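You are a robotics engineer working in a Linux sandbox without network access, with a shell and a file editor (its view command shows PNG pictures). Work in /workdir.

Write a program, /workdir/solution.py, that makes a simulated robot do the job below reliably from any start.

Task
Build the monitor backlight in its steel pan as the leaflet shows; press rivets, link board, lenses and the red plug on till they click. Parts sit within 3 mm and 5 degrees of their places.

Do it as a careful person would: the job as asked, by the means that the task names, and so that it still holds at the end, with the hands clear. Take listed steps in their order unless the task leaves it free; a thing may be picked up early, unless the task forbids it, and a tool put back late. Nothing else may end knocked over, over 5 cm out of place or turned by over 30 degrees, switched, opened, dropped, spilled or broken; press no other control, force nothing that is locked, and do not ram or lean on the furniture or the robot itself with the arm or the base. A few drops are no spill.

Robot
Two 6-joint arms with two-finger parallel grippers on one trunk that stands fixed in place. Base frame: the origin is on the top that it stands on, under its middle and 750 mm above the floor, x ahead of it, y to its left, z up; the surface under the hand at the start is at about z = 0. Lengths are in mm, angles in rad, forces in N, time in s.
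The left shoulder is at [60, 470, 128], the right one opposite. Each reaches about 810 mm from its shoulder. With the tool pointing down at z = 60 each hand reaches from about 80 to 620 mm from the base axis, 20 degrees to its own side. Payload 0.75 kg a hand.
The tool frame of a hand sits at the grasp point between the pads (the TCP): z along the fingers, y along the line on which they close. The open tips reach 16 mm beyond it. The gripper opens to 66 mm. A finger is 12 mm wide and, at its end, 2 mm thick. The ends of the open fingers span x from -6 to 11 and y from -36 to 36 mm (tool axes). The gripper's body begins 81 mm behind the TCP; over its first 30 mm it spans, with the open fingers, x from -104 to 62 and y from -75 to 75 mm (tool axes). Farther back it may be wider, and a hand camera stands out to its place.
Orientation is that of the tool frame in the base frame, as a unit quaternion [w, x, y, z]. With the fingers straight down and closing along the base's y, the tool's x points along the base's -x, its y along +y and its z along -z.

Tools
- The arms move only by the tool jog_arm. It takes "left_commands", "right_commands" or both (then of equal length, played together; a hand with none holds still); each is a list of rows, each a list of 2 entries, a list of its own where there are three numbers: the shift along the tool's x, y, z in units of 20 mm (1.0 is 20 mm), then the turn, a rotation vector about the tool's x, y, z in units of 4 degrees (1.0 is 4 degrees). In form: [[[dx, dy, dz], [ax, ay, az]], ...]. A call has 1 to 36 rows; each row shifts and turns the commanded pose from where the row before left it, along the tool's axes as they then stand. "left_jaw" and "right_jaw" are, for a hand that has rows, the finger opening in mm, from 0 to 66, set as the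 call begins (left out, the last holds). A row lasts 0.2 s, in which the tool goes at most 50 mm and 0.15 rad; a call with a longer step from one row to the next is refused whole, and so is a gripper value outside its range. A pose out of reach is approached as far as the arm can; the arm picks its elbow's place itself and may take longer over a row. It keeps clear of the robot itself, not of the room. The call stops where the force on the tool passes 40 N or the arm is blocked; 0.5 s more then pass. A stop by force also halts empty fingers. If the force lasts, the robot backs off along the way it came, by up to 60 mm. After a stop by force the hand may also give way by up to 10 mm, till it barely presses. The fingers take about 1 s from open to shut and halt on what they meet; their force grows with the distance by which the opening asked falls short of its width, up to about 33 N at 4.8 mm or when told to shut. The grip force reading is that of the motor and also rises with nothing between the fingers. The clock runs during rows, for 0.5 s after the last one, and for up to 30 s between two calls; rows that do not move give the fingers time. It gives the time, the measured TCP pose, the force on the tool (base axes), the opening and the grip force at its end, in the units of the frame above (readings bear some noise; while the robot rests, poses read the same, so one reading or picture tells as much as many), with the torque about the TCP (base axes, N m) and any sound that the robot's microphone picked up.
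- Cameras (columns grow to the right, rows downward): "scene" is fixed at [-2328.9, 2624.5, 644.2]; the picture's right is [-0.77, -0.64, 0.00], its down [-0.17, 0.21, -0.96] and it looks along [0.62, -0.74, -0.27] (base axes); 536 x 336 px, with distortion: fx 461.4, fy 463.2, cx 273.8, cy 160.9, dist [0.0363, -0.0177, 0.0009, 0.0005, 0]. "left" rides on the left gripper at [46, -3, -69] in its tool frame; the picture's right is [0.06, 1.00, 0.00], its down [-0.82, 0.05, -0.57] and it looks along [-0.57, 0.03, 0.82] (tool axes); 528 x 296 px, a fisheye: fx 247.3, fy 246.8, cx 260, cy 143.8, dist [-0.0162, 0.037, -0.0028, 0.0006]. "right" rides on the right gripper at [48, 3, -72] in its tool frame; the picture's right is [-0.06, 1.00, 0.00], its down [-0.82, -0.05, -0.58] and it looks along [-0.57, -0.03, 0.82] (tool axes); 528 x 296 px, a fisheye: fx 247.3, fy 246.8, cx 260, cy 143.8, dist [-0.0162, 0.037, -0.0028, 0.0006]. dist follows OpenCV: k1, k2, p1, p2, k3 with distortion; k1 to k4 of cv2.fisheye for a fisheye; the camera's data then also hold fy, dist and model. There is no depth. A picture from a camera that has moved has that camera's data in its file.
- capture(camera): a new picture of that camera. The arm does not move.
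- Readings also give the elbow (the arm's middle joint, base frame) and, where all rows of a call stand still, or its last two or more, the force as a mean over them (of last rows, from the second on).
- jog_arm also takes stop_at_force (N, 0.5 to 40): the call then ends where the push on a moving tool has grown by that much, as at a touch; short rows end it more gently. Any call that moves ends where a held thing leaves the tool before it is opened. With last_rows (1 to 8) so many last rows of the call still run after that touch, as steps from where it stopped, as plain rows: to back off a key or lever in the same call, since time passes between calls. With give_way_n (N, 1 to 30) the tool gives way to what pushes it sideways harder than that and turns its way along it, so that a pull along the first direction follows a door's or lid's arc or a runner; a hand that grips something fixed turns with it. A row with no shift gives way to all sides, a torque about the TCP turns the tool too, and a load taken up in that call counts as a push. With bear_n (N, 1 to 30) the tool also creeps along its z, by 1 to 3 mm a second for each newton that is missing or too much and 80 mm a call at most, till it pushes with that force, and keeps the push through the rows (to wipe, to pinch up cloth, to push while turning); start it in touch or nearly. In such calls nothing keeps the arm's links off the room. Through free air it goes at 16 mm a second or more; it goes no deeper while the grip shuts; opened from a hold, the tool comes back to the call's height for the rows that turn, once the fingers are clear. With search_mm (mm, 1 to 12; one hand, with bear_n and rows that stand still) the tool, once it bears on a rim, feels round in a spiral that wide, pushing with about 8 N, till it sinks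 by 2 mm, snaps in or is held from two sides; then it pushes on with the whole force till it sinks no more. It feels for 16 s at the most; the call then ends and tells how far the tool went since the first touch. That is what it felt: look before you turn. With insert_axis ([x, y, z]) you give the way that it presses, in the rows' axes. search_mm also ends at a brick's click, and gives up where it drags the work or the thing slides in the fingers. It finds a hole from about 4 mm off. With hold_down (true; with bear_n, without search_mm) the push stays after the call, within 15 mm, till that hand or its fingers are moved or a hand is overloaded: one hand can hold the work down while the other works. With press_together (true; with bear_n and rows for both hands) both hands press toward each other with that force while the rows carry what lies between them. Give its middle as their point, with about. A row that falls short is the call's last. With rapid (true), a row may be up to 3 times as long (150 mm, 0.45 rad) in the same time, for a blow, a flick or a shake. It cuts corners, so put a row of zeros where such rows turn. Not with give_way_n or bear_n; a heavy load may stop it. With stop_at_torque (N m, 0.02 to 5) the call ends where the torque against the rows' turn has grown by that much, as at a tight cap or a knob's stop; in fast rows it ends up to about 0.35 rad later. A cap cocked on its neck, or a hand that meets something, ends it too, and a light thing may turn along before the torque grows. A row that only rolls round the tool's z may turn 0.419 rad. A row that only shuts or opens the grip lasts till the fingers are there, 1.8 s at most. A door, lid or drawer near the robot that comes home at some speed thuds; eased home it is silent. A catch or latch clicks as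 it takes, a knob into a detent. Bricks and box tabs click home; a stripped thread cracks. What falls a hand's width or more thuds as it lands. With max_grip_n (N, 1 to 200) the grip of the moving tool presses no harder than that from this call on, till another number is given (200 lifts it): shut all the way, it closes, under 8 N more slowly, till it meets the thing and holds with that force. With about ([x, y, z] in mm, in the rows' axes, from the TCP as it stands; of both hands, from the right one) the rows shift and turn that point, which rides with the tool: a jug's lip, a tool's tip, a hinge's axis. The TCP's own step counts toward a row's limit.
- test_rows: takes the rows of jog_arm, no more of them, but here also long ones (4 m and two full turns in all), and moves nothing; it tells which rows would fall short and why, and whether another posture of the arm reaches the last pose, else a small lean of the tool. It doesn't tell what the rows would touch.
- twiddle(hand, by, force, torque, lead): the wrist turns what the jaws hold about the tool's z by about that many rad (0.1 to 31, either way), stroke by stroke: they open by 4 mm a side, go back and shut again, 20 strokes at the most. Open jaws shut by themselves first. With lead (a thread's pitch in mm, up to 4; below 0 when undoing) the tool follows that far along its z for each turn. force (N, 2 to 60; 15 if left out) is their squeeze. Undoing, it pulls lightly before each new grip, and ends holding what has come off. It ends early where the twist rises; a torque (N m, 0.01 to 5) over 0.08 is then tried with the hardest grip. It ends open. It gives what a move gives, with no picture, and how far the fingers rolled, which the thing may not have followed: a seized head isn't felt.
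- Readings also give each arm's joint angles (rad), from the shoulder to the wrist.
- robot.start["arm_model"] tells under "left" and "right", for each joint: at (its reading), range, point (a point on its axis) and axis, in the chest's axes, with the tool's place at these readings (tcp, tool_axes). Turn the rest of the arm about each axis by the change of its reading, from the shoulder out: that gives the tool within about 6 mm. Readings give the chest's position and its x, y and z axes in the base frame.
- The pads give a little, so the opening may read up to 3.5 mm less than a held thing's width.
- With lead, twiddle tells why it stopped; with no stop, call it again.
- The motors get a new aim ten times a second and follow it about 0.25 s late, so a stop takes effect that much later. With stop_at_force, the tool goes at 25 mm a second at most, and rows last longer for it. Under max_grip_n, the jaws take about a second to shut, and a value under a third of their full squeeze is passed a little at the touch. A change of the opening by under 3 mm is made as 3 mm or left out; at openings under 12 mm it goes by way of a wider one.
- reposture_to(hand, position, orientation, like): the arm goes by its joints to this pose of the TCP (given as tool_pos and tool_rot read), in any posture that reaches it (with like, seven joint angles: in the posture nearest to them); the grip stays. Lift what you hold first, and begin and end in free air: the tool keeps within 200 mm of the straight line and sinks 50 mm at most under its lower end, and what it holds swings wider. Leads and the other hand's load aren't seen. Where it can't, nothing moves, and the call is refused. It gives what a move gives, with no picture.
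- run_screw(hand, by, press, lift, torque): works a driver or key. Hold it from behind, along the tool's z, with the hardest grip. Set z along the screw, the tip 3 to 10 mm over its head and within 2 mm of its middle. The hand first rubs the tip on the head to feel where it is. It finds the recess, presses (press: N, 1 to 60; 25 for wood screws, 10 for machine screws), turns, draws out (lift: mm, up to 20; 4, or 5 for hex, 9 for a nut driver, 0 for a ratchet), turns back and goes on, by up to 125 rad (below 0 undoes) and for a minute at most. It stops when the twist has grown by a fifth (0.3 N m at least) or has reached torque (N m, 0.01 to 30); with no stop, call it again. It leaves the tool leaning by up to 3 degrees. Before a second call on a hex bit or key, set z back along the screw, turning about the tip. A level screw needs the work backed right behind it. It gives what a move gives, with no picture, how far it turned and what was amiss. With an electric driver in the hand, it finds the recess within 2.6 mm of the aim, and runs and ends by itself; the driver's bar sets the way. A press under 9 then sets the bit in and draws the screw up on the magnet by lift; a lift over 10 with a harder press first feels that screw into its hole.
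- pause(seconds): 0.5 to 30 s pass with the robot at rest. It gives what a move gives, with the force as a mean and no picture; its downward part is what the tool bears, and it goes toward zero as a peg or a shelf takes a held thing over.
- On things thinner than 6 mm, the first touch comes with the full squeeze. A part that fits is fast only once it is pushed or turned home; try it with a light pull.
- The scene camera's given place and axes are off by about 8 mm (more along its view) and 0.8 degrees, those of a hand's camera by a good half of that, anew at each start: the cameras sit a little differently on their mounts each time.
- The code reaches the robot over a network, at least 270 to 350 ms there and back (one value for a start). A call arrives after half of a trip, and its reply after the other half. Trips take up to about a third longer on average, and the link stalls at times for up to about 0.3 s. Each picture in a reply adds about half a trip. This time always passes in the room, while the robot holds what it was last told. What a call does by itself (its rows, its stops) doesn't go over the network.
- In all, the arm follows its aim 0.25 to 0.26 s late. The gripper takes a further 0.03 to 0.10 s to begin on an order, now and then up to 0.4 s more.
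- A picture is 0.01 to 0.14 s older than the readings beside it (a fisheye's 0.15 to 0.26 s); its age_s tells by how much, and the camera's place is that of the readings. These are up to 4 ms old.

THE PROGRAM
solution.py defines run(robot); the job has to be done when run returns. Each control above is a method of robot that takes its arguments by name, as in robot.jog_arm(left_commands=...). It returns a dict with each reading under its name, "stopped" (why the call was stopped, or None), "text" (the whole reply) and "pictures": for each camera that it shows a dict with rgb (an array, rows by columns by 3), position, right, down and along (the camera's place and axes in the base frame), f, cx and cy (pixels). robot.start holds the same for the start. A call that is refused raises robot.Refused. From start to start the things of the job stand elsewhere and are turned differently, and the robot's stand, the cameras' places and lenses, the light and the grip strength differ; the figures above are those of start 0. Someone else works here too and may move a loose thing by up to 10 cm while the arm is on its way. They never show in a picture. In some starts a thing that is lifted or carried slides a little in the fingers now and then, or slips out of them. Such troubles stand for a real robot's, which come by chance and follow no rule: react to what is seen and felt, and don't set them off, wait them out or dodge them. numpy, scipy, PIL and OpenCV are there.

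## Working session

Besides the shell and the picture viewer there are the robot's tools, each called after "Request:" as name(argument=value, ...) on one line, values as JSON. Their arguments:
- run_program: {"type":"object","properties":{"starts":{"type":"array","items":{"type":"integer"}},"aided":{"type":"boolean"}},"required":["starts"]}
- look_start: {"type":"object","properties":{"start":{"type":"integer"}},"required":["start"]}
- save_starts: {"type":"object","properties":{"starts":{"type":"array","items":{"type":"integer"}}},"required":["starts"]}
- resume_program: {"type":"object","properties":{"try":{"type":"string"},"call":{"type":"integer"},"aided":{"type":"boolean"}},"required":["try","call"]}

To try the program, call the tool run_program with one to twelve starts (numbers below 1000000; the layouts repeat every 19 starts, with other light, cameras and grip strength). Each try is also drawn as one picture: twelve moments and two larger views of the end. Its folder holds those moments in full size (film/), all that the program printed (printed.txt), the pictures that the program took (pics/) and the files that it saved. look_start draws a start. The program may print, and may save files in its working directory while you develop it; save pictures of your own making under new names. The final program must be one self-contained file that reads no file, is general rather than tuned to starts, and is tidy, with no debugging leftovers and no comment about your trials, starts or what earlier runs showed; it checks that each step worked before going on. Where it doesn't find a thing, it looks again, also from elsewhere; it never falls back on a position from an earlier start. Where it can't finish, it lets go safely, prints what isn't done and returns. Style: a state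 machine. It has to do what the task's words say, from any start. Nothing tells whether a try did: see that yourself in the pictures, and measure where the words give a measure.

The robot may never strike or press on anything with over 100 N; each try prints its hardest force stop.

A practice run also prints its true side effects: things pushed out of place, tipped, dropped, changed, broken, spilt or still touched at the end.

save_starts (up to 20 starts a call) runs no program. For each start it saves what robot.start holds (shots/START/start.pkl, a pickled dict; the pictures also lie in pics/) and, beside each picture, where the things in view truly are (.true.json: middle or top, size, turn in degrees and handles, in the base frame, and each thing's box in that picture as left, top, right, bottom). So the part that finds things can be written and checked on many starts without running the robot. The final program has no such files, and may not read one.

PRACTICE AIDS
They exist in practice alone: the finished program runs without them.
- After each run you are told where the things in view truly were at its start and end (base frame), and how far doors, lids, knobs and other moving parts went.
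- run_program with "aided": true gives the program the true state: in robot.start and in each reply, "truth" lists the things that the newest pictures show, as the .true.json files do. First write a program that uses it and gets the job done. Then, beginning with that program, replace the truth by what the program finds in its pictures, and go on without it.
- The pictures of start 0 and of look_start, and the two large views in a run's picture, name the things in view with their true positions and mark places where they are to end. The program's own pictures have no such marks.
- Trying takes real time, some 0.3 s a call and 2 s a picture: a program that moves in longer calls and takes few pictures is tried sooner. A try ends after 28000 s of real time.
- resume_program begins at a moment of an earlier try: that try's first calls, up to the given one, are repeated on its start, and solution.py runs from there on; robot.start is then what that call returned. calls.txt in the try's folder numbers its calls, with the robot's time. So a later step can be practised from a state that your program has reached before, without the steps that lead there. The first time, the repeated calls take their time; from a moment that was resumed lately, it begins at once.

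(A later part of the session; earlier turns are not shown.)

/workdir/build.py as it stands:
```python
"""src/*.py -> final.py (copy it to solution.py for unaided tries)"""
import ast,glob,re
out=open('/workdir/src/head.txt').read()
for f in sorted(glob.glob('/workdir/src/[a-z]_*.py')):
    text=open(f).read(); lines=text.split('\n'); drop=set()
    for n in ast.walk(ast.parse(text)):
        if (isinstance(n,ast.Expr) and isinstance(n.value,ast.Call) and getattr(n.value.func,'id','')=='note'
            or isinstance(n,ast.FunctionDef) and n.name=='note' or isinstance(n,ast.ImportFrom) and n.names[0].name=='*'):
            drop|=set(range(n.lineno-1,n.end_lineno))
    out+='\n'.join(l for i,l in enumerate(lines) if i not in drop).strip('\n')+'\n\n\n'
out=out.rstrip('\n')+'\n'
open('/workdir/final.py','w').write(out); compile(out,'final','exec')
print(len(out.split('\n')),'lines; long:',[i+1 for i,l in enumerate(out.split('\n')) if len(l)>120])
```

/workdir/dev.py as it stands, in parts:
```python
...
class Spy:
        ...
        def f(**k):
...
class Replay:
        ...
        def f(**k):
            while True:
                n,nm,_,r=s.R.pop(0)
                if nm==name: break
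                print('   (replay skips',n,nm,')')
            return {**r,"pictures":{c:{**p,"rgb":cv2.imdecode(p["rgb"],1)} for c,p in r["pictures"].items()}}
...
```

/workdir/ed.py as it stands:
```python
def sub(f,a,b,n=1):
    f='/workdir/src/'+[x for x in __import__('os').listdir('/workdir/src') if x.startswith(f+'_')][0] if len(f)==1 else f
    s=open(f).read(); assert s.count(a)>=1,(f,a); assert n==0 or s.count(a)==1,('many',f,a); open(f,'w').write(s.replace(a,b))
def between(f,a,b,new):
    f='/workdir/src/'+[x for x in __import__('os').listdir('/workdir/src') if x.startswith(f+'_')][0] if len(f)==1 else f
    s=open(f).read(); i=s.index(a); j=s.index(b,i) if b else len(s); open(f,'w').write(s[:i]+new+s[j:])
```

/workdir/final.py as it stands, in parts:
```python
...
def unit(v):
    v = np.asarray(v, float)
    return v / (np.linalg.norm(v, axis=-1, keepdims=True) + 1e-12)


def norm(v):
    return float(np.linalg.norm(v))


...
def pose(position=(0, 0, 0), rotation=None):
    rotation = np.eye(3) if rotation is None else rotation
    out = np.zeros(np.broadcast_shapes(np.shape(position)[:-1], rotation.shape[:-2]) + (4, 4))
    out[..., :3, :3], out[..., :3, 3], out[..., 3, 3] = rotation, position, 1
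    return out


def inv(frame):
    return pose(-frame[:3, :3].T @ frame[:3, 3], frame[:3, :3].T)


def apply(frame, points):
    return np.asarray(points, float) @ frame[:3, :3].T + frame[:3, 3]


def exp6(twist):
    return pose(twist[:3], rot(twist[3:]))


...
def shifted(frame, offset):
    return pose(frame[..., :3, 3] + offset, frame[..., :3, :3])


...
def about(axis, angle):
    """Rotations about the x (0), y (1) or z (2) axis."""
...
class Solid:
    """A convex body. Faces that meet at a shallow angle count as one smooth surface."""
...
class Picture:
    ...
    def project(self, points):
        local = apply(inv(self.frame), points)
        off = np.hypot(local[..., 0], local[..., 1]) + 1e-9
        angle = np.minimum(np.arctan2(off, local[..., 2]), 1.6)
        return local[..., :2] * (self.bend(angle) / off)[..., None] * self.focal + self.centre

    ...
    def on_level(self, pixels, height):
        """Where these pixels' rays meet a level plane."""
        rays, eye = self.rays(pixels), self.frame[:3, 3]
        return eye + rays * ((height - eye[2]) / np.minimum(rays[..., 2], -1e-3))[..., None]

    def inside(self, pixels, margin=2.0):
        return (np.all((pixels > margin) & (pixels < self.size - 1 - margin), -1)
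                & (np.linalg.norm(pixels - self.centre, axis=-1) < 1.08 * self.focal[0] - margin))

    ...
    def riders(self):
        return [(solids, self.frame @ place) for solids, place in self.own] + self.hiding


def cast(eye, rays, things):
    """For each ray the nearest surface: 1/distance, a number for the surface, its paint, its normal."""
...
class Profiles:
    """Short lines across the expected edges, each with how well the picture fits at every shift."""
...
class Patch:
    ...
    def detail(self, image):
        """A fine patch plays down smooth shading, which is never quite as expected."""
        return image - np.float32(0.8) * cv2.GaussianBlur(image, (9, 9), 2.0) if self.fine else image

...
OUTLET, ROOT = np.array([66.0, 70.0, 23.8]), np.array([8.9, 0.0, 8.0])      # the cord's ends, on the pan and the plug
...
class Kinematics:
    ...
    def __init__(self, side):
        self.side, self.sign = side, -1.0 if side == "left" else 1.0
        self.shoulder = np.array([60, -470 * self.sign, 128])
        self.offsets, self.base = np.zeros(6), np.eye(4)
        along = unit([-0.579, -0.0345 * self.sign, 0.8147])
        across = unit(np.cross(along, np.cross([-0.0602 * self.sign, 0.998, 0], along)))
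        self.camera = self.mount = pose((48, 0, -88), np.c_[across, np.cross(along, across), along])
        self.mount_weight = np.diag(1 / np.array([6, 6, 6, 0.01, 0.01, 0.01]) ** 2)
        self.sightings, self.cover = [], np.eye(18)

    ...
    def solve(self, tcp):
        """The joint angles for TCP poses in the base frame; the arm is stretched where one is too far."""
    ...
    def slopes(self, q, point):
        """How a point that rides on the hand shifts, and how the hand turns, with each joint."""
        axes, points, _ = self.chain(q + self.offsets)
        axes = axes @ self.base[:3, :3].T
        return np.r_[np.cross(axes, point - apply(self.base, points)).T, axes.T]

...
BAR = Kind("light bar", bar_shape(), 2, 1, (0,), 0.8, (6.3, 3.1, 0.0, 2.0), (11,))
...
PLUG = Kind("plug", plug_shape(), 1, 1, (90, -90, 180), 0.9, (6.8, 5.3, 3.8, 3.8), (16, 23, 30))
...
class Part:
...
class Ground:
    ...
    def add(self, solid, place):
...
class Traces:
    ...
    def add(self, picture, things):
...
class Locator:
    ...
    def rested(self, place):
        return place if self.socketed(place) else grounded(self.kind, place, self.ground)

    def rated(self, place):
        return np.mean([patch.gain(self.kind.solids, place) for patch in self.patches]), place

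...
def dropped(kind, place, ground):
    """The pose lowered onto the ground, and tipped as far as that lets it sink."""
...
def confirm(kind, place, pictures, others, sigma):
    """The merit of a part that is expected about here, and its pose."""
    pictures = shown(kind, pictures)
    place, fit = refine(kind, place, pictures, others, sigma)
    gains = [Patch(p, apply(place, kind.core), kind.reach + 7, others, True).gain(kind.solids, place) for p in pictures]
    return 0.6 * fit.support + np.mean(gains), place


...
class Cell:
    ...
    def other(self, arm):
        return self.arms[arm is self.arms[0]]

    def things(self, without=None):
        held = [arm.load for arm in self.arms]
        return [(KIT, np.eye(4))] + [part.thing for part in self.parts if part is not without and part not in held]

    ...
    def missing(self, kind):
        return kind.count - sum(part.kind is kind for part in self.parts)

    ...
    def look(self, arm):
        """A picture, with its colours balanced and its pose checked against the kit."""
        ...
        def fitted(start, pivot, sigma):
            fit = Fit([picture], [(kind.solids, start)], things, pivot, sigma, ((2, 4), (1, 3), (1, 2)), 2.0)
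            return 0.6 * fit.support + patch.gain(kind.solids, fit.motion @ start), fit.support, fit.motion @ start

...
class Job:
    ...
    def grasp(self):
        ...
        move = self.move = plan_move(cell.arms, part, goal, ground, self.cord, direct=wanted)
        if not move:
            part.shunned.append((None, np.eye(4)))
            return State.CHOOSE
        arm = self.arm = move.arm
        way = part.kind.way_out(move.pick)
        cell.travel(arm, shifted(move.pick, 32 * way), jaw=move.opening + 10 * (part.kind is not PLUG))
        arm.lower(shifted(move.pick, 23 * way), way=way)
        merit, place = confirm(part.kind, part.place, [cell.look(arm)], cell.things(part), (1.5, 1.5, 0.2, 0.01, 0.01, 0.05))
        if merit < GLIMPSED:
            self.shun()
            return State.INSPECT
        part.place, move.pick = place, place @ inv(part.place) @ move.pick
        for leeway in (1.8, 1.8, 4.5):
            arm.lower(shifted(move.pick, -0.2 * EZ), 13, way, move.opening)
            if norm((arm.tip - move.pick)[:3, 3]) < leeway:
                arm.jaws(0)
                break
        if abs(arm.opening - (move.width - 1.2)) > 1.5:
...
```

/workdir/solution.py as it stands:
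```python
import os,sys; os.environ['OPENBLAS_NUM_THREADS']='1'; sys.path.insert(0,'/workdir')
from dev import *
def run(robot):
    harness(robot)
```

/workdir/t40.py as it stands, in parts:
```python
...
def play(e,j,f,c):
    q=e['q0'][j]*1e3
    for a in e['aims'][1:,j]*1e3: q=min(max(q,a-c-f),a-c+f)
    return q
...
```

```bash
cd /workdir; cat src/j_work.py
```

```text
from i_find import *
# ---------------------------------------------------------------- the two arms at the kit

# The first pictures: the left TCP's x, y, z, heading and lean in the base frame; the right one mirrors it.
FIRST_VIEWS = ((270, 200, 200, -10, 20), (330, 130, 170, -75, 15), (260, 30, 160, -110, 5),
               (250, 60, 130, 20, 10), (300, 170, 130, -40, -10))
OVERVIEWS = ((-50, -190), (-50, -320), (110, -320), (120, -170), (120, -20), (90, 130), (0, 215), (-90, 0))
WIDER_VIEWS = ((0, -40), (-150, -170), (-70, -420), (60, -420), (190, -330), (110, 260), (-100, 250), (-150, 100))
FOUND = 0.45            # the least merit of a part that is really there
GLIMPSED = 0.3          # the same for a part that is expected, and may be half hidden


class Cell:
    """Both arms, what is known of the parts, and the ways to look and move among them."""

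    def __init__(self, robot):
        self.link = Link(robot)
        self.arms = [Arm("left", self.link), Arm("right", self.link)]
        self.pan = Part(PAN, np.eye(4), seated=True)
        self.parts, self.seats = [self.pan], list_seats(self.pan)
        self.floor = None
        self.refuted = []           # (kind, middle) where a closer look or the fingers found no such part

    def other(self, arm):
        return self.arms[arm is self.arms[0]]

    def things(self, without=None):
        held = [arm.load for arm in self.arms]
        return [(KIT, np.eye(4))] + [part.thing for part in self.parts if part is not without and part not in held]

    def landmarks(self):
        return [(KIT, np.eye(4))] + [part.thing for part in self.parts if part.seated and part.kind in (PAN, BAR)]

    def ground(self, without=None):
        return Ground(self.things(without)[1:], self.floor)

    def missing(self, kind):
        return kind.count - sum(part.kind is kind for part in self.parts)

    def snap(self, arm):
        picture = Picture(self.link.call("capture", camera=arm.side)["pictures"][arm.side])
        picture.joints, picture.opening, picture.blur = arm.joints, arm.opening, arm.blur
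        place_picture(arm, picture)
        return picture

    def look(self, arm):
        """A picture, with its colours balanced and its pose checked against the kit."""
        picture, other = self.snap(arm), self.other(arm)
        hand = [(solids, other.tip @ place) for solids, place in fingers(other.opening) + [(BODY, np.eye(4))]]
        if arm.load:
            arm.load.place = arm.tip @ arm.hold
        picture.hiding = hand + [each.load.thing for each in self.arms if each.load]
        factors = picture.balance(self.things())
        if factors is None:
            picture.tint(arm.colours)
        else:
            arm.colours = factors
        fit = fit_camera(picture, self.landmarks(), (1.5, 1.5, 1.5, 0.008, 0.008, 0.008), ((2, 3), (1, 3), (1, 2)))
        if fit.support > 0.35 and fit.count > 80:
            arm.sightings.append((picture.joints, picture.frame @ FOCUS, 2 * fit.cover))
            arm.calibrate()
        place_picture(arm, picture)
        if fit.count > 80:
            fit_camera(picture, self.landmarks(), (0.3, 0.3, 0.3, 0.002, 0.002, 0.002), ((1, 2),))
        picture.hiding = hand
        return picture

    def calibrate(self, arm, lift):
        """Finds the kit and the arm's errors from pictures of the kit as it is delivered. Gives them if they agree."""
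        side, pictures = -arm.sign, []
        kit = self.landmarks() + [(BAR.solids, pose((0, y, REST_TOP), about(2, np.pi / 2))) for y in REST_YS]
        for x, y, z, heading, lean in FIRST_VIEWS:
            tcp = pose((x, side * y, z + lift), pointing(side * heading * DEG, lean * DEG))
            arm.follow([arm.solve(tcp)], jaw=66, rest=1)
            pictures.append(self.snap(arm))
        fit_mount(arm, pictures)
        if fit_arm(arm, pictures, kit) < 3:
            return []
        arm.blur = fit_blur(pictures, kit)
        return pictures

    def park(self, arm):
        spot = arm.base @ pose((270, -arm.sign * 340, 130), pointing(arm.sign * 0.55))
        if norm(arm.tip[:3, 3] - spot[:3, 3]) > 40:
            if self.floor is None:
                arm.follow([arm.joints_for(spot)])
            else:
                self.swing(arm, spot)
            arm.anchor()

    def travel(self, arm, tip, **options):
        self.park(self.other(arm))
        self.swing(arm, tip, **options)

    def swing(self, arm, tip, **options):
        """Rises, goes over whatever lies between, and comes down to the pose."""
        ground, start, carries_plug = self.ground(), arm.tip, arm.load and arm.load.kind is PLUG
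        if not carries_plug:
            ground.add(CORD_ROOM, pose((0, 0, 25 * self.seats[-1].tried)))
        points = np.r_[BODY_POINTS, FINGER_POINTS[::3] + FINGER_WAYS[::3] * arm.opening]
        if arm.load:
            points = np.r_[points, apply(arm.hold, arm.load.kind.points[::4])]
        ends = [t if t[2, 3] > TRAVEL - 14 else raised(t) for t in (start, tip)]
        first, last = arm.joints_near(ends)
        count = 1 + int(max(np.abs(last - first).max() / 0.12, norm(tip[:3, 3] - start[:3, 3]) / 30))
        tips = np.array([arm.tip_at(q) for q in np.linspace(first, last, count + 1)])
        level = np.linspace(ends[0][2, 3], ends[1][2, 3], count + 1)
        tips = shifted(tips, np.maximum(level - tips[:, 2, 3], 0)[:, None] * EZ)
        if carries_plug and count > 2:
            offsets = arch(ends[0][:3, 3], ends[1][:3, 3], np.linspace(0, 1, count + 1)) - tips[:, :3, 3]
            arches = (shifted(tips, share * offsets) for share in (1, 0.8, 0.6, 0.4, 0.2))
            tips = next((each for each in arches if np.isfinite(strain(arm, each)).all()), tips)
        lifts = np.clip(14 - ground.gap(spread_out(tips, points), 8), 0, 90) * (count > 1)
        lifts = (lifts[:, None] - 12 * np.abs(np.subtract.outer(*[np.arange(count + 1)] * 2))).max(0)
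        tips = list(shifted(tips, lifts[:, None] * EZ))
        arm.follow(arm.joints_near(line(start, tips[0]) + tips[1:] + line(tips[-1], tip)), **options)

    @staticmethod
    def facing(arm, point):
        return np.arctan2(*(point - apply(arm.base, arm.shoulder))[1::-1])

    def viewpoint(self, arm, point, ground, lean, heading, ahead):
        """A pose near the given lean and heading that has the point so far ahead of the fingers, and its cost."""
        turns, leans = (v.ravel() for v in np.meshgrid(np.arange(-150, 151, 15), np.arange(-35, 41, 5)))
        rotations = pointing(self.facing(arm, point) + turns * DEG, leans * DEG)
        tips = pose(point - rotations @ ahead, rotations)
        tips = shifted(tips, np.maximum(TRAVEL - 10 - tips[:, 2, 3], 0)[:, None] * EZ)
        costs = 0.4 * rate_hand(arm, ground, tips) + ((leans - lean) / 33) ** 2 + ((turns - heading) / 81) ** 2
        costs[finger_gap(ground, tips, np.full(len(tips), 66.0), 8) < 6] = np.inf
        return tips[costs.argmin()], costs.min()

    def views(self, point, angles, ahead):
        """Pictures of a point, one for each (lean, heading), by the arm that is better placed."""
        ground, point = self.ground(), np.array(point, float)
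        plans = [[self.viewpoint(arm, point, ground, *pair, ahead) for pair in angles] for arm in self.arms]
        costs = [np.mean([min(cost, 20) for _, cost in plan]) + 0.002 * norm(arm.tip[:3, 3] - point)
                 for arm, plan in zip(self.arms, plans)]
        arm, pictures = self.arms[np.argmin(costs)], []
        for tip, cost in plans[np.argmin(costs)]:
            if np.isfinite(cost):
                self.travel(arm, tip, jaw=66, rest=1)
                pictures.append(self.look(arm))
        return pictures

    def close_views(self, part, turn=0):
        if part.kind is BAR:
            return self.views(part.middle, ((-22, 35 + turn), (12, -20 + turn)), (-12, 0, 85))
        return self.views(part.middle, ((-30, 45 + turn), (20, turn), (-18, -40 + turn)), (-6, 0, 45))

    def overviews(self, spots, turn=0):
        return [picture for spot in spots for picture in self.views((*spot, 10), [(20, turn)], (-30, 0, 100))]

    def sockets(self, kind):
        """Where such a part may stand upright: in a holder, or in a seat that is not known to be taken."""
        return HOLDERS.get(kind, []) + [seat.place for seat in self.seats
                                        if seat.kind is kind and seat.tried and seat.on.part and not seat.part]

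    def credit(self, kind, sightings):
        """The sightings that are to be believed, the best first; those in places that proved empty count less."""
        rated = []
        for merit, place in sightings:
            doubts = sum(k is kind and norm(spot - apply(place, kind.middle)) < 9 for k, spot in self.refuted)
            rated.append((merit - 0.25 * min(doubts, 2), place))
        return [place for merit, place in sorted(rated, key=merit_of, reverse=True) if merit > FOUND]

    def take_stock(self, pictures):
        """Adds the parts that are missing, as far as the pictures show them; large ones come first."""
        for kinds in ((BAR, LINK, PLUG), (LENS, RIVET)):
            kinds = [kind for kind in kinds if self.missing(kind)]
            traces = Traces(shown(kinds[-1], pictures), self.things(), self.floor) if kinds else None
            for kind in kinds:
                for place in self.credit(kind, traces.sightings(kind, self.missing(kind) + 2, self.sockets(kind))):
                    part = Part(kind, place)
                    if self.missing(kind) and all(norm(p.middle - part.middle) > 10 for p in self.parts if not p.seated):
                        self.parts.append(part)

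    def find_again(self, part, pictures):
        """Corrects the part's place by close pictures. Gives whether they show it near where it was."""
        traces = Traces(shown(part.kind, pictures), self.things(part), self.floor)
        found = self.credit(part.kind, traces.sightings(part.kind, 2, self.sockets(part.kind), part.place))
        if found:
            part.place = found[0]
        return bool(found)

    def doubt(self, part):
        self.refuted.append((part.kind, part.middle))

    def see_load(self, arm, picture):
        """Finds where the held part sits between the fingers, also if it has slid. Gives whether it is seen."""
        kind, pads, things = arm.load.kind, arm.tip @ pose((0, 0, -1.5)), self.things()
        turn, expected = 0.02 if kind is BAR else 0.05, arm.tip @ arm.hold
        picture, core = shown(kind, [picture])[0], apply(expected, kind.core)
        patch = Patch(picture, core, kind.reach + 9, things, True)

        def fitted(start, pivot, sigma):
            fit = Fit([picture], [(kind.solids, start)], things, pivot, sigma, ((2, 4), (1, 3), (1, 2)), 2.0)
            return 0.6 * fit.support + patch.gain(kind.solids, fit.motion @ start), fit.support, fit.motion @ start

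        slides = ((0, 0, 0), (2.5, 1.3, 0), (-2.5, -1.3, 0), (0, 3, 0), (0, 0, 4), (0, 0, -4))
        tried = [fitted(pads @ exp6(np.array([x, 0, z, 0, pitch * turn, 0.0])) @ inv(pads) @ expected, pads,
                        (0.6, 0.4, 0.45, 0.01, turn, 0.02)) for x, z, pitch in slides]
        best = max(tried, key=merit_of)
        _, support, place = best if best[0] > tried[0][0] + (0.15 if kind is PLUG else 0.22) else tried[0]
        if kind is PLUG:                    # the cord, or a push beside the socket, can tip it by any angle
            rough, pivot = Patch(picture, core, kind.reach + 9, things, False), pose(core, pads[:3, :3])
            shifts = np.outer(np.linspace(-6, 6, 9), unit(np.cross(core - picture.frame[:3, 3], pads[:3, 1])))
            for tipped in pivot @ turned(1, np.arange(-108, 109, 12) * DEG) @ inv(pivot) @ expected:
                start = max((shifted(tipped, shift) for shift in shifts), key=lambda p: rough.gain(kind.solids, p))
                tried.append(fitted(start, pose(apply(start, kind.core), pads[:3, :3]), (1.5, 0.4, 1.5, 0.01, 0.1, 0.02)))
            far = np.array([norm(rotvec(inv(expected) @ each[2])) > 0.3 for each in tried])
            winner = np.argmax([each[0] for each in tried] - 0.07 * far)
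            _, support, place = tried[winner] if far[winner] else (0, support, place)
        note("held", support, log6(inv(pads) @ place @ inv(expected) @ pads) * np.repeat([1, 1 / DEG], 3))
        if support > 0.3:
            arm.load.place, arm.hold = place, inv(arm.tip) @ place
        return support > 0.3

    def see_seat(self, picture, seat):
        """Finds where the pan has got to in its jig, then the seat's bearer if that has play. Gives whether it shows."""
        built, bearer, pivot = [part for part in self.parts if part.seated], seat.on.part, pose(seat.place[:3, 3])
        rigid = [part for part in built if part is not bearer or seat.kind is not RIVET]
        others = self.things()[:1] + [part.thing for part in self.parts if part not in rigid]
        fit = Fit([picture], [part.thing for part in rigid], others, pivot, (0.6, 0.6, 0.1, 0.0005, 0.0005, 0.004),
                  ((1, 3), (1, 2)))
        for part in built:
            part.place = fit.motion @ part.place
        note("pan", fit.support, fit.count, fit.twist[:2], self.pan.place[:2, 3])
        if seat.kind not in (RIVET, PLUG) or fit.support < 0.3:
            return fit.support > 0.3
        start = swung(seat.on.place, seat.astray) if seat.kind is RIVET else seat.on.like(bearer.place)
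        others = self.things()[:1] + [part.thing for part in self.parts if part is not bearer]
        fit = Fit([picture], [(bearer.kind.solids, start)], others, pivot, (0.8, 0.3, 0.05, 0.0005, 0.0005, 0.006),
                  ((1, 4), (1, 2)), 2.0)
        if fit.support > 0.58:
            bearer.place = fit.motion @ start
        note("bearer", fit.support, fit.count, fit.twist[:3], "off", seat.place[:3, 3] - seat.drawn[:3, 3])
        return fit.support > 0.58 or seat.kind is PLUG
```

```bash
cd /workdir; sed -n 100,135p src/b_vision.py; echo ......; sed -n 345,382p src/b_vision.py; echo ......; sed -n 76,103p src/d_arm.py; echo ....; grep -n "fit\.spread\|\.spread\b" src/*.py dev.py; grep -n "turned" src/*.py | cut -c1-140
```

```text
        off = np.hypot(local[..., 0], local[..., 1]) + 1e-9
        angle = np.minimum(np.arctan2(off, local[..., 2]), 1.6)
        return local[..., :2] * (self.bend(angle) / off)[..., None] * self.focal + self.centre

    def flow(self, points, pivot):
        """How the points' pixels move with each part of a twist in the frame pivot."""
        local, steps = apply(inv(pivot), points), np.repeat([0.05, 5e-4], 3)
        moved = self.project(np.array([apply(pivot @ exp6(twist), local) for twist in np.r_[np.diag(steps), [[0] * 6]]]))
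        return np.moveaxis(moved[:6] - moved[6], 0, -1) / steps

    def rays(self, pixels):
        flat = (np.asarray(pixels, float) - self.centre) / self.focal
        off = np.hypot(flat[..., 0], flat[..., 1]) + 1e-9
        table = np.linspace(0, 1.6, 400)
        angle = np.interp(off, self.bend(table), table)
        local = np.concatenate([flat * (np.sin(angle) / off)[..., None], np.cos(angle)[..., None]], -1)
        return local @ self.frame[:3, :3].T

    def on_level(self, pixels, height):
        """Where these pixels' rays meet a level plane."""
        rays, eye = self.rays(pixels), self.frame[:3, 3]
        return eye + rays * ((height - eye[2]) / np.minimum(rays[..., 2], -1e-3))[..., None]

    def inside(self, pixels, margin=2.0):
        return (np.all((pixels > margin) & (pixels < self.size - 1 - margin), -1)
                & (np.linalg.norm(pixels - self.centre, axis=-1) < 1.08 * self.focal[0] - margin))

    def sample(self, pixels, image=None):
        pixels = np.asarray(pixels, np.float32)
        return cv2.remap(self.yuv if image is None else image, pixels[..., 0], pixels[..., 1],
                         cv2.INTER_LINEAR, borderMode=cv2.BORDER_REPLICATE)

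    def grid(self, step):
        """Evenly spread pixels, rows by columns."""
        return np.stack(np.meshgrid(*(np.arange(step // 2, n, step) for n in self.size)), -1).astype(float)

......
    def gain(self, solids, place):
        """How much better the picture is explained with the part than without."""
        return 3 * (self.empty - self.misfit(solids, place)) / (0.75 * self.size ** 2)


class Fit:
    """Moves things rigidly till their edges lie on those in the pictures.

    The motion is a twist in the frame pivot; sigma says how far each part of it may be expected to go.
    Results: motion (to be applied from the left), spread (of the twist) and support (0 to 1).
    """

    def __init__(self, pictures, moving, fixed, pivot, sigma, stages, spacing=3.0, most=500):
        twist, prior = np.zeros(6), np.diag(1 / np.array(sigma, float) ** 2)
        self.support, self.count, information = 0.0, 0, prior
        for coarse, reach in stages:
            motion = pivot @ exp6(twist) @ inv(pivot)
            placed = [(solids, motion @ place) for solids, place in moving]
            self.lines = [Profiles(p, placed, fixed, reach, spacing * coarse, most, coarse) for p in pictures]
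            self.lines = [lines for lines in self.lines if len(lines.points)]
            if not self.lines:
                break
            slopes = [np.sum(lines.picture.flow(lines.points, pivot @ exp6(twist)) * lines.normals[..., None], 1)
                      for lines in self.lines]
            joined, change = np.vstack(slopes), np.zeros(6)
            for leeway in np.geomspace(0.6 * reach, 0.45, 3 + reach) * coarse:
                found, weight = np.hstack([lines.measure(s @ change, leeway) for lines, s in zip(self.lines, slopes)])
                weight = weight / (1 + len(weight) / 100)
                information = joined.T @ (joined * weight[:, None]) + prior
                change = np.linalg.solve(information, joined.T @ (weight * found) - prior @ twist)
            twist = twist + change
            self.found, self.weight, self.miss = found, weight, found - joined @ change
            self.count = len(found)
            self.support = float(np.mean((np.abs(self.miss) < 0.8 * coarse)
                                         & (weight * (1 + len(weight) / 100) * coarse ** 2 > 0.8)))
        self.twist, self.motion = twist, pivot @ exp6(twist) @ inv(pivot)
        self.cover = np.linalg.inv(information)
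        self.spread = np.sqrt(np.diag(self.cover))
......
        """The camera's focus and how it moves with the joints' offsets, the base and the camera's mount."""
        focus = self.tip_at(q) @ self.camera @ FOCUS
        base = np.eye(6)
        base[:3, 3:] = np.cross(np.eye(3), focus[:3, 3]).T
        return focus, np.c_[np.kron(np.eye(2), focus[:3, :3].T) @ np.c_[self.slopes(q, focus[:3, 3]), base], np.eye(6)]

    def calibrate(self, rounds=1):
        """Fits the errors to the sightings: (joint angles, the focus as seen, that pose's covariance)."""
        prior = np.diag(1 / np.r_[0.01, 0.02, 0.02, 0.04, 0.04, 0.06, 500, 500, 3, 0.005, 0.005, 1, np.ones(6)] ** 2)
        prior[12:, 12:] = self.mount_weight
        for _ in range(rounds):
            state = np.r_[self.offsets, 0, 0, self.base[2, 3], rotvec(self.base)[:2], 0,
                          log6(inv(self.mount @ FOCUS) @ self.camera @ FOCUS)]
            information, pull = prior.copy(), -prior @ state
            rows = []
            for q, seen, cover in self.sightings:
                focus, slopes = self.view_slopes(q)
                rows.append((slopes, log6(inv(focus) @ seen), np.linalg.inv(cover + READING_COVER)))
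            misses = np.array([miss @ weight @ miss for _, miss, weight in rows])
            for (slopes, miss, weight), trust in zip(rows, 1 / (1 + misses / max(15, 2 * np.median(misses)))):
                information += trust * slopes.T @ weight @ slopes
                pull += trust * slopes.T @ weight @ miss
            self.cover = np.linalg.inv(information)
            step = self.cover @ pull
            self.offsets = self.offsets + step[:6]
            self.base = exp6(step[6:12]) @ self.base
            self.camera = self.camera @ FOCUS @ exp6(step[12:]) @ inv(FOCUS)
        return misses
....
src/b_vision.py:382:        self.spread = np.sqrt(np.diag(self.cover))
src/a_math.py:80:def turned(axis, angle):
src/a_math.py:85:    """A tool that points down, turned about the vertical, then leaning so that its camera looks steeper."""
src/d_arm.py:62:        """Joint angles that take the fingertips to these poses; the hand is turned where the limits demand it."""
src/f_cell.py:32:        turned = cv2.warpAffine(pattern, cv2.getRotationMatrix2D(tuple(middle), turn, 1), pattern.shape[::-1])
src/f_cell.py:33:        _, score, _, (column, row) = cv2.minMaxLoc(cv2.matchTemplate(total, turned, cv2.TM_CCORR))
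src/g_parts.py:87:            return place @ turned(2, np.arange(self.turns) * 2 * np.pi / self.turns)
src/g_parts.py:89:        return place @ turned(2, level + np.arange(24) * np.pi / 12)
src/g_parts.py:110:                   floors=[np.eye(4)] + [rest @ turned(2, a) for rest in kind.rests for a in (np.pi / 2, -np.pi / 2)])
src/g_parts.py:117:               floors=[rest @ turned(2, a) for rest in LINK.rests for a in (0, np.pi)])
src/g_parts.py:159:        return place if place[0, 0] > 0 else place @ turned(2, np.pi)
src/g_parts.py:172:        """The seat's pose, turned about its z to be as near to this pose as the part's shape allows."""
src/g_parts.py:175:        return self.place @ turned(2, turn - wrap(turn, 2 * np.pi / self.kind.turns) if self.kind.turns else turn)
src/g_parts.py:188:    return place @ pin @ turned(2, shift / (PIN_Y - BOSS_Y)) @ inv(pin)
src/i_find.py:290:    turns, ends = np.array([rot(bend) for bend in bends]), plug @ turned(2, np.array([0, np.pi]))
src/j_work.py:207:            for tipped in pivot @ turned(1, np.arange(-108, 109, 12) * DEG) @ inv(pivot) @ expected:
```

```bash
cd /workdir; sed -n 211,218p final.py; echo ...; sed -n 438,448p final.py; echo ...; sed -n 1038,1046p final.py; echo ...;  sed -n 1096,1102p final.py; echo ...; sed -n 1358,1367p final.py; echo ...; sed -n 1632,1662p final.py; echo ...; sed -n 1698,1707p final.py; echo ...; sed -n 1727,1737p final.py; echo; sed -n 68,104p src/f_cell.py
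```

```text
        return local[..., :2] * (self.bend(angle) / off)[..., None] * self.focal + self.centre

    def flow(self, points, pivot):
        """How the points' pixels move with each part of a twist in the frame pivot."""
        local, steps = apply(inv(pivot), points), np.repeat([0.05, 5e-4], 3)
        moved = self.project(np.array([apply(pivot @ exp6(twist), local) for twist in np.r_[np.diag(steps), [[0] * 6]]]))
        return np.moveaxis(moved[:6] - moved[6], 0, -1) / steps

...
        terms[..., :3], terms[..., 3] = self.behind, self.behind[..., 0] * np.minimum(shadow, 1)[:, None]
        colour, normal, rays = PAINT_RGB[paint[mine], :, None], normal[mine], self.rays[mine]
        facing, up = -np.sum(normal * rays, 1), np.maximum(normal[:, 2:], 0)
        gloss = np.c_[(1 - facing) ** 2, np.maximum(rays[:, 2] + 2 * facing * normal[:, 2], 0) ** 10]
        terms[mine] = np.concatenate([0 * terms[mine, :, :4], colour * np.c_[up ** 0, normal * up][:, None],
                                      colour ** 0 * gloss[:, None], colour * np.eye(3)], -1)
        terms = self.detail(cv2.GaussianBlur(terms.reshape(self.size, self.size, -1), (5, 5), self.blur)).reshape(terms.shape)
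        terms, light = (terms[self.used] / self.noise[..., None]).reshape(-1, len(self.USUAL)), self.USUAL
        for leeway in (40, 8):
            miss = self.seen.ravel() - terms @ np.float32(light)
            rows = terms.T * np.repeat(1 / (1 + np.sum(miss.reshape(-1, 3) ** 2, 1) / leeway), 3)
...
    """

    def __init__(self, name, solids, count, turns, rests, capture=0.0, heights=(0, 0, 0, 0), forces=()):
        self.name, self.solids, self.count, self.turns, self.capture = name, solids, count, turns, capture
        (self.entry, self.caught, self.engaged, self.firm), self.forces = heights, forces
        self.points = np.vstack([np.linspace(a, b, 2 + int(norm(b - a) / 3))
                                 for s in solids for a, b in s.points[s.edges[s.sharp, :2]]] + [s.points for s in solids])
        self.points = self.points[np.unique(self.points.round(1), axis=0, return_index=True)[1]]
        self.middle = (self.points.min(0) + self.points.max(0)) / 2
...
RIVET = Kind("rivet", rivet_shape(), 2, 0, (90, 180), 0.7, (7.0, 5.0, 3.7, 2.0), (11, 17, 23))
LINK = Kind("link board", link_shape(), 1, 2, (0, 63.4, 105), 1.0, (5.6, 3.4, 1.1, 2.4), (16, 23))
LENS = Kind("lens", lens_shape(), 6, 0, (0, 90, 180), 1.6, (3.1, 2.8, 1.2, 2.4), (16, 23))
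PLUG = Kind("plug", plug_shape(), 1, 1, (90, -90, 180), 0.9, (6.8, 5.3, 3.8, 3.8), (16, 23, 30))
CORD_ROOT = Solid([ROOT + (x, 1.3 * np.cos(t), 1.3 * np.sin(t)) for x in (0, 7) for t in np.arange(8) * np.pi / 4], "red")


...
            levers = (nodes[:, :, None] - (nodes - steps)[:, None]) * np.tri(count)[..., None]
            slopes = np.cross(axes[:, None], levers[..., None, :]).reshape(len(ends), count, -1, 3)
            sunk = (ground.height(nodes, -2) + 1.5 - nodes[..., 2])[:, 2:-1]
            twist = rotations_of(share * turns) @ np.swapaxes(frames[:, -1], -1, -2)
            rows = np.concatenate([0.3 * np.swapaxes(slopes[:, -1], 1, 2), 4 * axes.reshape(len(ends), -1, 3).swapaxes(1, 2),
                                   0.1 * slopes[:, 2:-1, :, 2] * (sunk > -0.5)[..., None]], 1)
            misses = np.c_[0.3 * (arch(self.points[0], spread_out(ends, ROOT[None])[:, 0], share) - nodes[:, -1]),
                           4 * Rotation.from_matrix(twist).as_rotvec(), 0.1 * np.maximum(sunk, 0)]
            pull = np.swapaxes(rows, 1, 2) @ misses[..., None] - bends.reshape(len(ends), -1, 1)
            bends += np.linalg.solve(np.swapaxes(rows, 1, 2) @ rows + 2 * np.eye(3 * count), pull).reshape(bends.shape)
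...

    def climb(self, gain, place, steps):
        """Shifts and turns the part step by step for as long as that explains the pictures better."""
        kind = self.kind
        for step in steps:
            for axis in (0, 1, 2, 3, 4, 5)[:5 + bool(kind.turns)]:
                for way in (step, -step) if axis != 2 or self.socketed(place) else ():
                    before = gain
                    for _ in range(3):
                        turn = pose(kind.core, about(axis % 3, 1.3 * way / kind.reach)) @ pose(-kind.core)
                        tried = self.rated(self.rested(place @ turn if axis > 2 else shifted(place, way * np.eye(3)[axis])))
                        if tried[0] <= gain:
                            break
                        gain, place = tried
                    if gain > before:
                        break
        return gain, place

    def judged(self, place):
        """The merit of a pose after fitting its edges, and that pose."""
        kind = self.kind
        if kind.reach > 20:
            place, _ = refine(kind, place, self.views, self.things, (3, 3, 1, 0.1, 0.1, 0.25), ((2, 5), (1, 3)), 120)
        place, fit = refine(kind, place, self.views, self.things)
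        points, amiss = apply(place, kind.points), 0.0
        if not self.socketed(place):
            hovers, sunk = self.ground.gap(points, 2), -self.ground.gap(points, -2)
            topples = apply(grounded(kind, place, self.ground) - dropped(kind, place, self.ground), kind.middle)[2]
            amiss = 0.2 * np.clip(max(hovers, sunk) - 1, 0, 3) + 0.06 * np.clip(topples - 0.3, 0, 2) * (kind is not PLUG)
        return 0.6 * fit.support + self.rated(place)[0] - amiss, place

...
    if kind.reach < 20:
        turns = [about(2, heading) @ about(0, tilt * DEG) @ about(2, roll)
                 for tilt, count in ((0, 1), (30, 6), (60, 10), (90, 12), (120, 10), (150, 6), (180, 1))
                 for heading in np.arange(count) * 2 * np.pi / count
                 for roll in np.arange(6 if kind.turns else 1) * np.pi / 6]
        return [grounded(kind, pose(middle, turn) @ pose(-kind.core), ground) for turn in turns]
    along = np.array([np.cos(heading), np.sin(heading), 0])
    return [dropped(kind, pose(middle + slide * along, about(2, heading + turn - (kind is BAR) * np.pi / 2)) @ rest, ground)
            for rest in kind.rests for turn in (0, np.pi) for slide in ((-8, 0, 8) if kind is BAR else (0,))]

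...

def best_views(pictures, point, count):
    """The pictures that show a point best."""
    rated = []
    for picture in pictures:
        around, eye = point + 9 * np.r_[np.eye(3)[:2], -np.eye(3)[:2]], picture.frame[:3, 3]
        if picture.inside(picture.project(around), 6).all() and not cast(eye, unit(around - eye), picture.riders())[0].any():
            rated.append(((eye - point)[2] ** 0.5 / norm(eye - point) ** 1.5, len(rated), picture))
    return [picture for _, _, picture in sorted(rated, reverse=True)[:count]]





def fit_blur(pictures, things):
    blurs, misfits = np.array([0.6, 0.75, 0.9, 1.1, 1.3, 1.55, 1.8]), []
    for blur in blurs:
        for picture in pictures:
            picture.blur = blur
        misfits.append(np.mean(np.log(np.hstack([Profiles(p, things, [], 1, 6, 200).misfit.min(1) for p in pictures]))))
    return float(blurs[np.argmin(misfits)])


def place_picture(arm, picture):
    """Gives a picture the pose that the arm's readings say, and the fingers that are in its way."""
    picture.frame = arm.tip_at(picture.joints) @ arm.camera
    picture.own = [(solids, inv(arm.camera) @ place) for solids, place in fingers(picture.opening)]


def fit_arm(arm, pictures, things):
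    """Calibrates an arm from its first pictures. Gives how many of them agree."""
    arm.base, arm.offsets, arm.sightings = np.eye(4), np.zeros(6), []
    for picture in pictures:
        place_picture(arm, picture)
    arm.base = guess_kit(pictures, things)
    for rough in (True, True, False):
        arm.sightings = []
        for picture in pictures:
            place_picture(arm, picture)
            picture.balance(things)
            turns = np.r_[[(0, 0, 0)], 3 * DEG * np.eye(3)[:2], -3 * DEG * np.eye(3)[:2]] if rough else [(0, 0, 0)]
            fit = search_camera(picture, things, [picture.frame @ pose(rotation=rot(t)) for t in turns],
                                (15, 15, 15, 0.06, 0.06, 0.06) if rough else (3, 3, 3, 0.01, 0.01, 0.01))
            if fit.support > 0.4:
                arm.sightings.append((picture.joints, picture.frame @ FOCUS, 2 * fit.cover))
        if not arm.sightings:
            return 0
        misses = arm.calibrate(8)
    return int(np.sum(misses < 40))
```

```bash
cd /workdir; cat > /tmp/tidy.py <<'EOF'
import sys; sys.path.insert(0,'/workdir')
from ed import *
sub('b','''        moved = self.project(np.array([apply(pivot @ exp6(twist), local) for twist in np.r_[np.diag(steps), [[0] * 6]]]))
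''','''        twists = np.r_[np.diag(steps), np.zeros((1, 6))]
        moved = self.project(np.array([apply(pivot @ exp6(twist), local) for twist in twists]))
''')
between('b','    def on_level(','    def inside(','')
sub('b','''        terms = self.detail(cv2.GaussianBlur(terms.reshape(self.size, self.size, -1), (5, 5), self.blur)).reshape(terms.shape)
''','''        blurred = cv2.GaussianBlur(terms.reshape(self.size, self.size, -1), (5, 5), self.blur)
        terms = self.detail(blurred).reshape(terms.shape)
''')
sub('b','Results: motion (to be applied from the left), spread (of the twist) and support (0 to 1).','Results: motion (to be applied from the left), cover (the twist\'s covariance) and support (0 to 1).')
sub('b','''            self.found, self.weight, self.miss = found, weight, found - joined @ change
''','')
sub('b','np.abs(self.miss) < 0.8','np.abs(found - joined @ change) < 0.8')
sub('b','''        self.spread = np.sqrt(np.diag(self.cover))
''','')
sub('b','''            self.lines = [Profiles(p, placed, fixed, reach, spacing * coarse, most, coarse) for p in pictures]
            self.lines = [lines for lines in self.lines if len(lines.points)]
            if not self.lines:
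''','''            profiles = [Profiles(p, placed, fixed, reach, spacing * coarse, most, coarse) for p in pictures]
            profiles = [lines for lines in profiles if len(lines.points)]
            if not profiles:
''')
sub('b','for lines in self.lines]','for lines in profiles]')
sub('b','zip(self.lines, slopes)','zip(profiles, slopes)')
sub('d','self.sightings, self.cover = [], np.eye(18)','self.sightings = []')
sub('d','''            self.cover = np.linalg.inv(information)
            step = self.cover @ pull
''','''            step = np.linalg.solve(information, pull)
''')
sub('f','turned = cv2.warpAffine','rotated = cv2.warpAffine')
sub('f','cv2.matchTemplate(total, turned,','cv2.matchTemplate(total, rotated,')
sub('g','''        self.points = np.vstack([np.linspace(a, b, 2 + int(norm(b - a) / 3))
                                 for s in solids for a, b in s.points[s.edges[s.sharp, :2]]] + [s.points for s in solids])
''','''        edges = [ends for s in solids for ends in s.points[s.edges[s.sharp, :2]]]
        self.points = np.vstack([np.linspace(a, b, 2 + int(norm(b - a) / 3)) for a, b in edges]
                                + [s.points for s in solids])
''')
sub('g','''CORD_ROOT = Solid([ROOT + (x, 1.3 * np.cos(t), 1.3 * np.sin(t)) for x in (0, 7) for t in np.arange(8) * np.pi / 4], "red")''',
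'''CORD_ROOT = Solid([ROOT + (x, 1.3 * np.cos(t), 1.3 * np.sin(t))
                   for x in (0, 7) for t in np.arange(8) * np.pi / 4], "red")''')
sub('h','''            rows = np.concatenate([0.3 * np.swapaxes(slopes[:, -1], 1, 2), 4 * axes.reshape(len(ends), -1, 3).swapaxes(1, 2),
''','''            rows = np.concatenate([0.3 * np.swapaxes(slopes[:, -1], 1, 2),
                                   4 * axes.reshape(len(ends), -1, 3).swapaxes(1, 2),
''')
sub('i','''                        tried = self.rated(self.rested(place @ turn if axis > 2 else shifted(place, way * np.eye(3)[axis])))
''','''                        moved = place @ turn if axis > 2 else shifted(place, way * np.eye(3)[axis])
                        tried = self.rated(self.rested(moved))
''')
sub('i','''            amiss = 0.2 * np.clip(max(hovers, sunk) - 1, 0, 3) + 0.06 * np.clip(topples - 0.3, 0, 2) * (kind is not PLUG)
''','''            amiss = (0.2 * np.clip(max(hovers, sunk) - 1, 0, 3)
                     + 0.06 * np.clip(topples - 0.3, 0, 2) * (kind is not PLUG))
''')
sub('i','''    along = np.array([np.cos(heading), np.sin(heading), 0])
    return [dropped(kind, pose(middle + slide * along, about(2, heading + turn - (kind is BAR) * np.pi / 2)) @ rest, ground)
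''','''    along, heading = np.array([np.cos(heading), np.sin(heading), 0]), heading - (kind is BAR) * np.pi / 2
    return [dropped(kind, pose(middle + slide * along, about(2, heading + turn)) @ rest, ground)
''')
sub('i','''        if picture.inside(picture.project(around), 6).all() and not cast(eye, unit(around - eye), picture.riders())[0].any():
''','''        inside = picture.inside(picture.project(around), 6).all()
        if inside and not cast(eye, unit(around - eye), picture.riders())[0].any():
''')
sub('j','''                    part = Part(kind, place)
                    if self.missing(kind) and all(norm(p.middle - part.middle) > 10 for p in self.parts if not p.seated):
''','''                    part = Part(kind, place)
                    known = any(norm(other.middle - part.middle) <= 10 for other in self.parts if not other.seated)
                    if self.missing(kind) and not known:
''')
sub('j','''                tried.append(fitted(start, pose(apply(start, kind.core), pads[:3, :3]), (1.5, 0.4, 1.5, 0.01, 0.1, 0.02)))
''','''                middle = pose(apply(start, kind.core), pads[:3, :3])
                tried.append(fitted(start, middle, (1.5, 0.4, 1.5, 0.01, 0.1, 0.02)))
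''')
sub('j','"""Finds where the pan has got to in its jig, then the seat\'s bearer if that has play. Gives whether it shows."""','"""Finds where the pan has got to in its jig, then the seat\'s bearer if it has play. Gives whether it shows."""')
sub('k','''        merit, place = confirm(part.kind, part.place, [cell.look(arm)], cell.things(part), (1.5, 1.5, 0.2, 0.01, 0.01, 0.05))
''','''        merit, place = confirm(part.kind, part.place, [cell.look(arm)], cell.things(part),
                               (1.5, 1.5, 0.2, 0.01, 0.01, 0.05))
''')
EOF
python3 /tmp/tidy.py && python3 build.py; grep -n "\.lines\|arm\.cover\|\.miss\b" src/*.py dev.py | head
cat > /tmp/unused.py <<'EOF'
import ast,collections,re,builtins
src=open('/workdir/final.py').read(); t=ast.parse(src)
words=collections.Counter(re.findall(r'[A-Za-z_][A-Za-z_0-9]*',src))
loads=collections.Counter()
for n in ast.walk(t):
    if isinstance(n,ast.Name) and isinstance(n.ctx,ast.Load): loads[n.id]+=1
    if isinstance(n,ast.Attribute) and isinstance(n.ctx,ast.Load): loads[n.attr]+=1
for n in ast.walk(t):
    if isinstance(n,(ast.FunctionDef,ast.ClassDef)) and not loads[n.name] and not n.name.startswith('__'): print('unused def',n.name,n.lineno)
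    if isinstance(n,ast.Attribute) and isinstance(n.ctx,ast.Store) and not loads[n.attr]: print('unused attr',n.attr,n.lineno)
    if isinstance(n,ast.alias) and not loads[(n.asname or n.name)]: print('unused import',n.name)
for n in t.body:
    if isinstance(n,ast.Assign):
        for m in ast.walk(n):
            if isinstance(m,ast.Name) and isinstance(m.ctx,ast.Store) and not loads[m.id]: print('unused const',m.id)
glob=set(dir(builtins))
for n in t.body:
    if isinstance(n,(ast.FunctionDef,ast.ClassDef)): glob.add(n.name)
    else:
        for m in ast.walk(n):
            if isinstance(m,ast.Name) and isinstance(m.ctx,ast.Store): glob.add(m.id)
            if isinstance(m,ast.alias): glob.add(m.asname or m.name)
def check(f,outer):
    st={m.id for m in ast.walk(f) if isinstance(m,ast.Name) and isinstance(m.ctx,ast.Store)}|{a.arg for m in ast.walk(f) if isinstance(m,ast.arguments) for a in m.args+m.kwonlyargs+[x for x in (m.vararg,m.kwarg) if x]}|{m.name for m in ast.walk(f) if isinstance(m,(ast.FunctionDef,ast.ExceptHandler)) and m is not f}
    ld={m.id for m in ast.walk(f) if isinstance(m,ast.Name) and isinstance(m.ctx,ast.Load)}
    for x in st-ld-{'_','self',None}: print('unused local',f.name,x)
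    for x in ld-st-glob: print('UNDEFINED',f.name,x)
for n in t.body:
    if isinstance(n,ast.FunctionDef): check(n,glob)
    if isinstance(n,ast.ClassDef):
        for m in n.body:
            if isinstance(m,ast.FunctionDef): check(m,glob)
EOF
python3 /tmp/unused.py
```

```text
2398 lines; long: []
unused def survey 2103
unused def choose 2112
unused def inspect 2131
unused def align 2220
unused def push 2260
unused def line_up 2280
unused def check 2291
unused def press 2320
unused def audit 2346
unused def recover 2362
unused def give_up 2385
unused def finish 2391
unused local plan_move row
```

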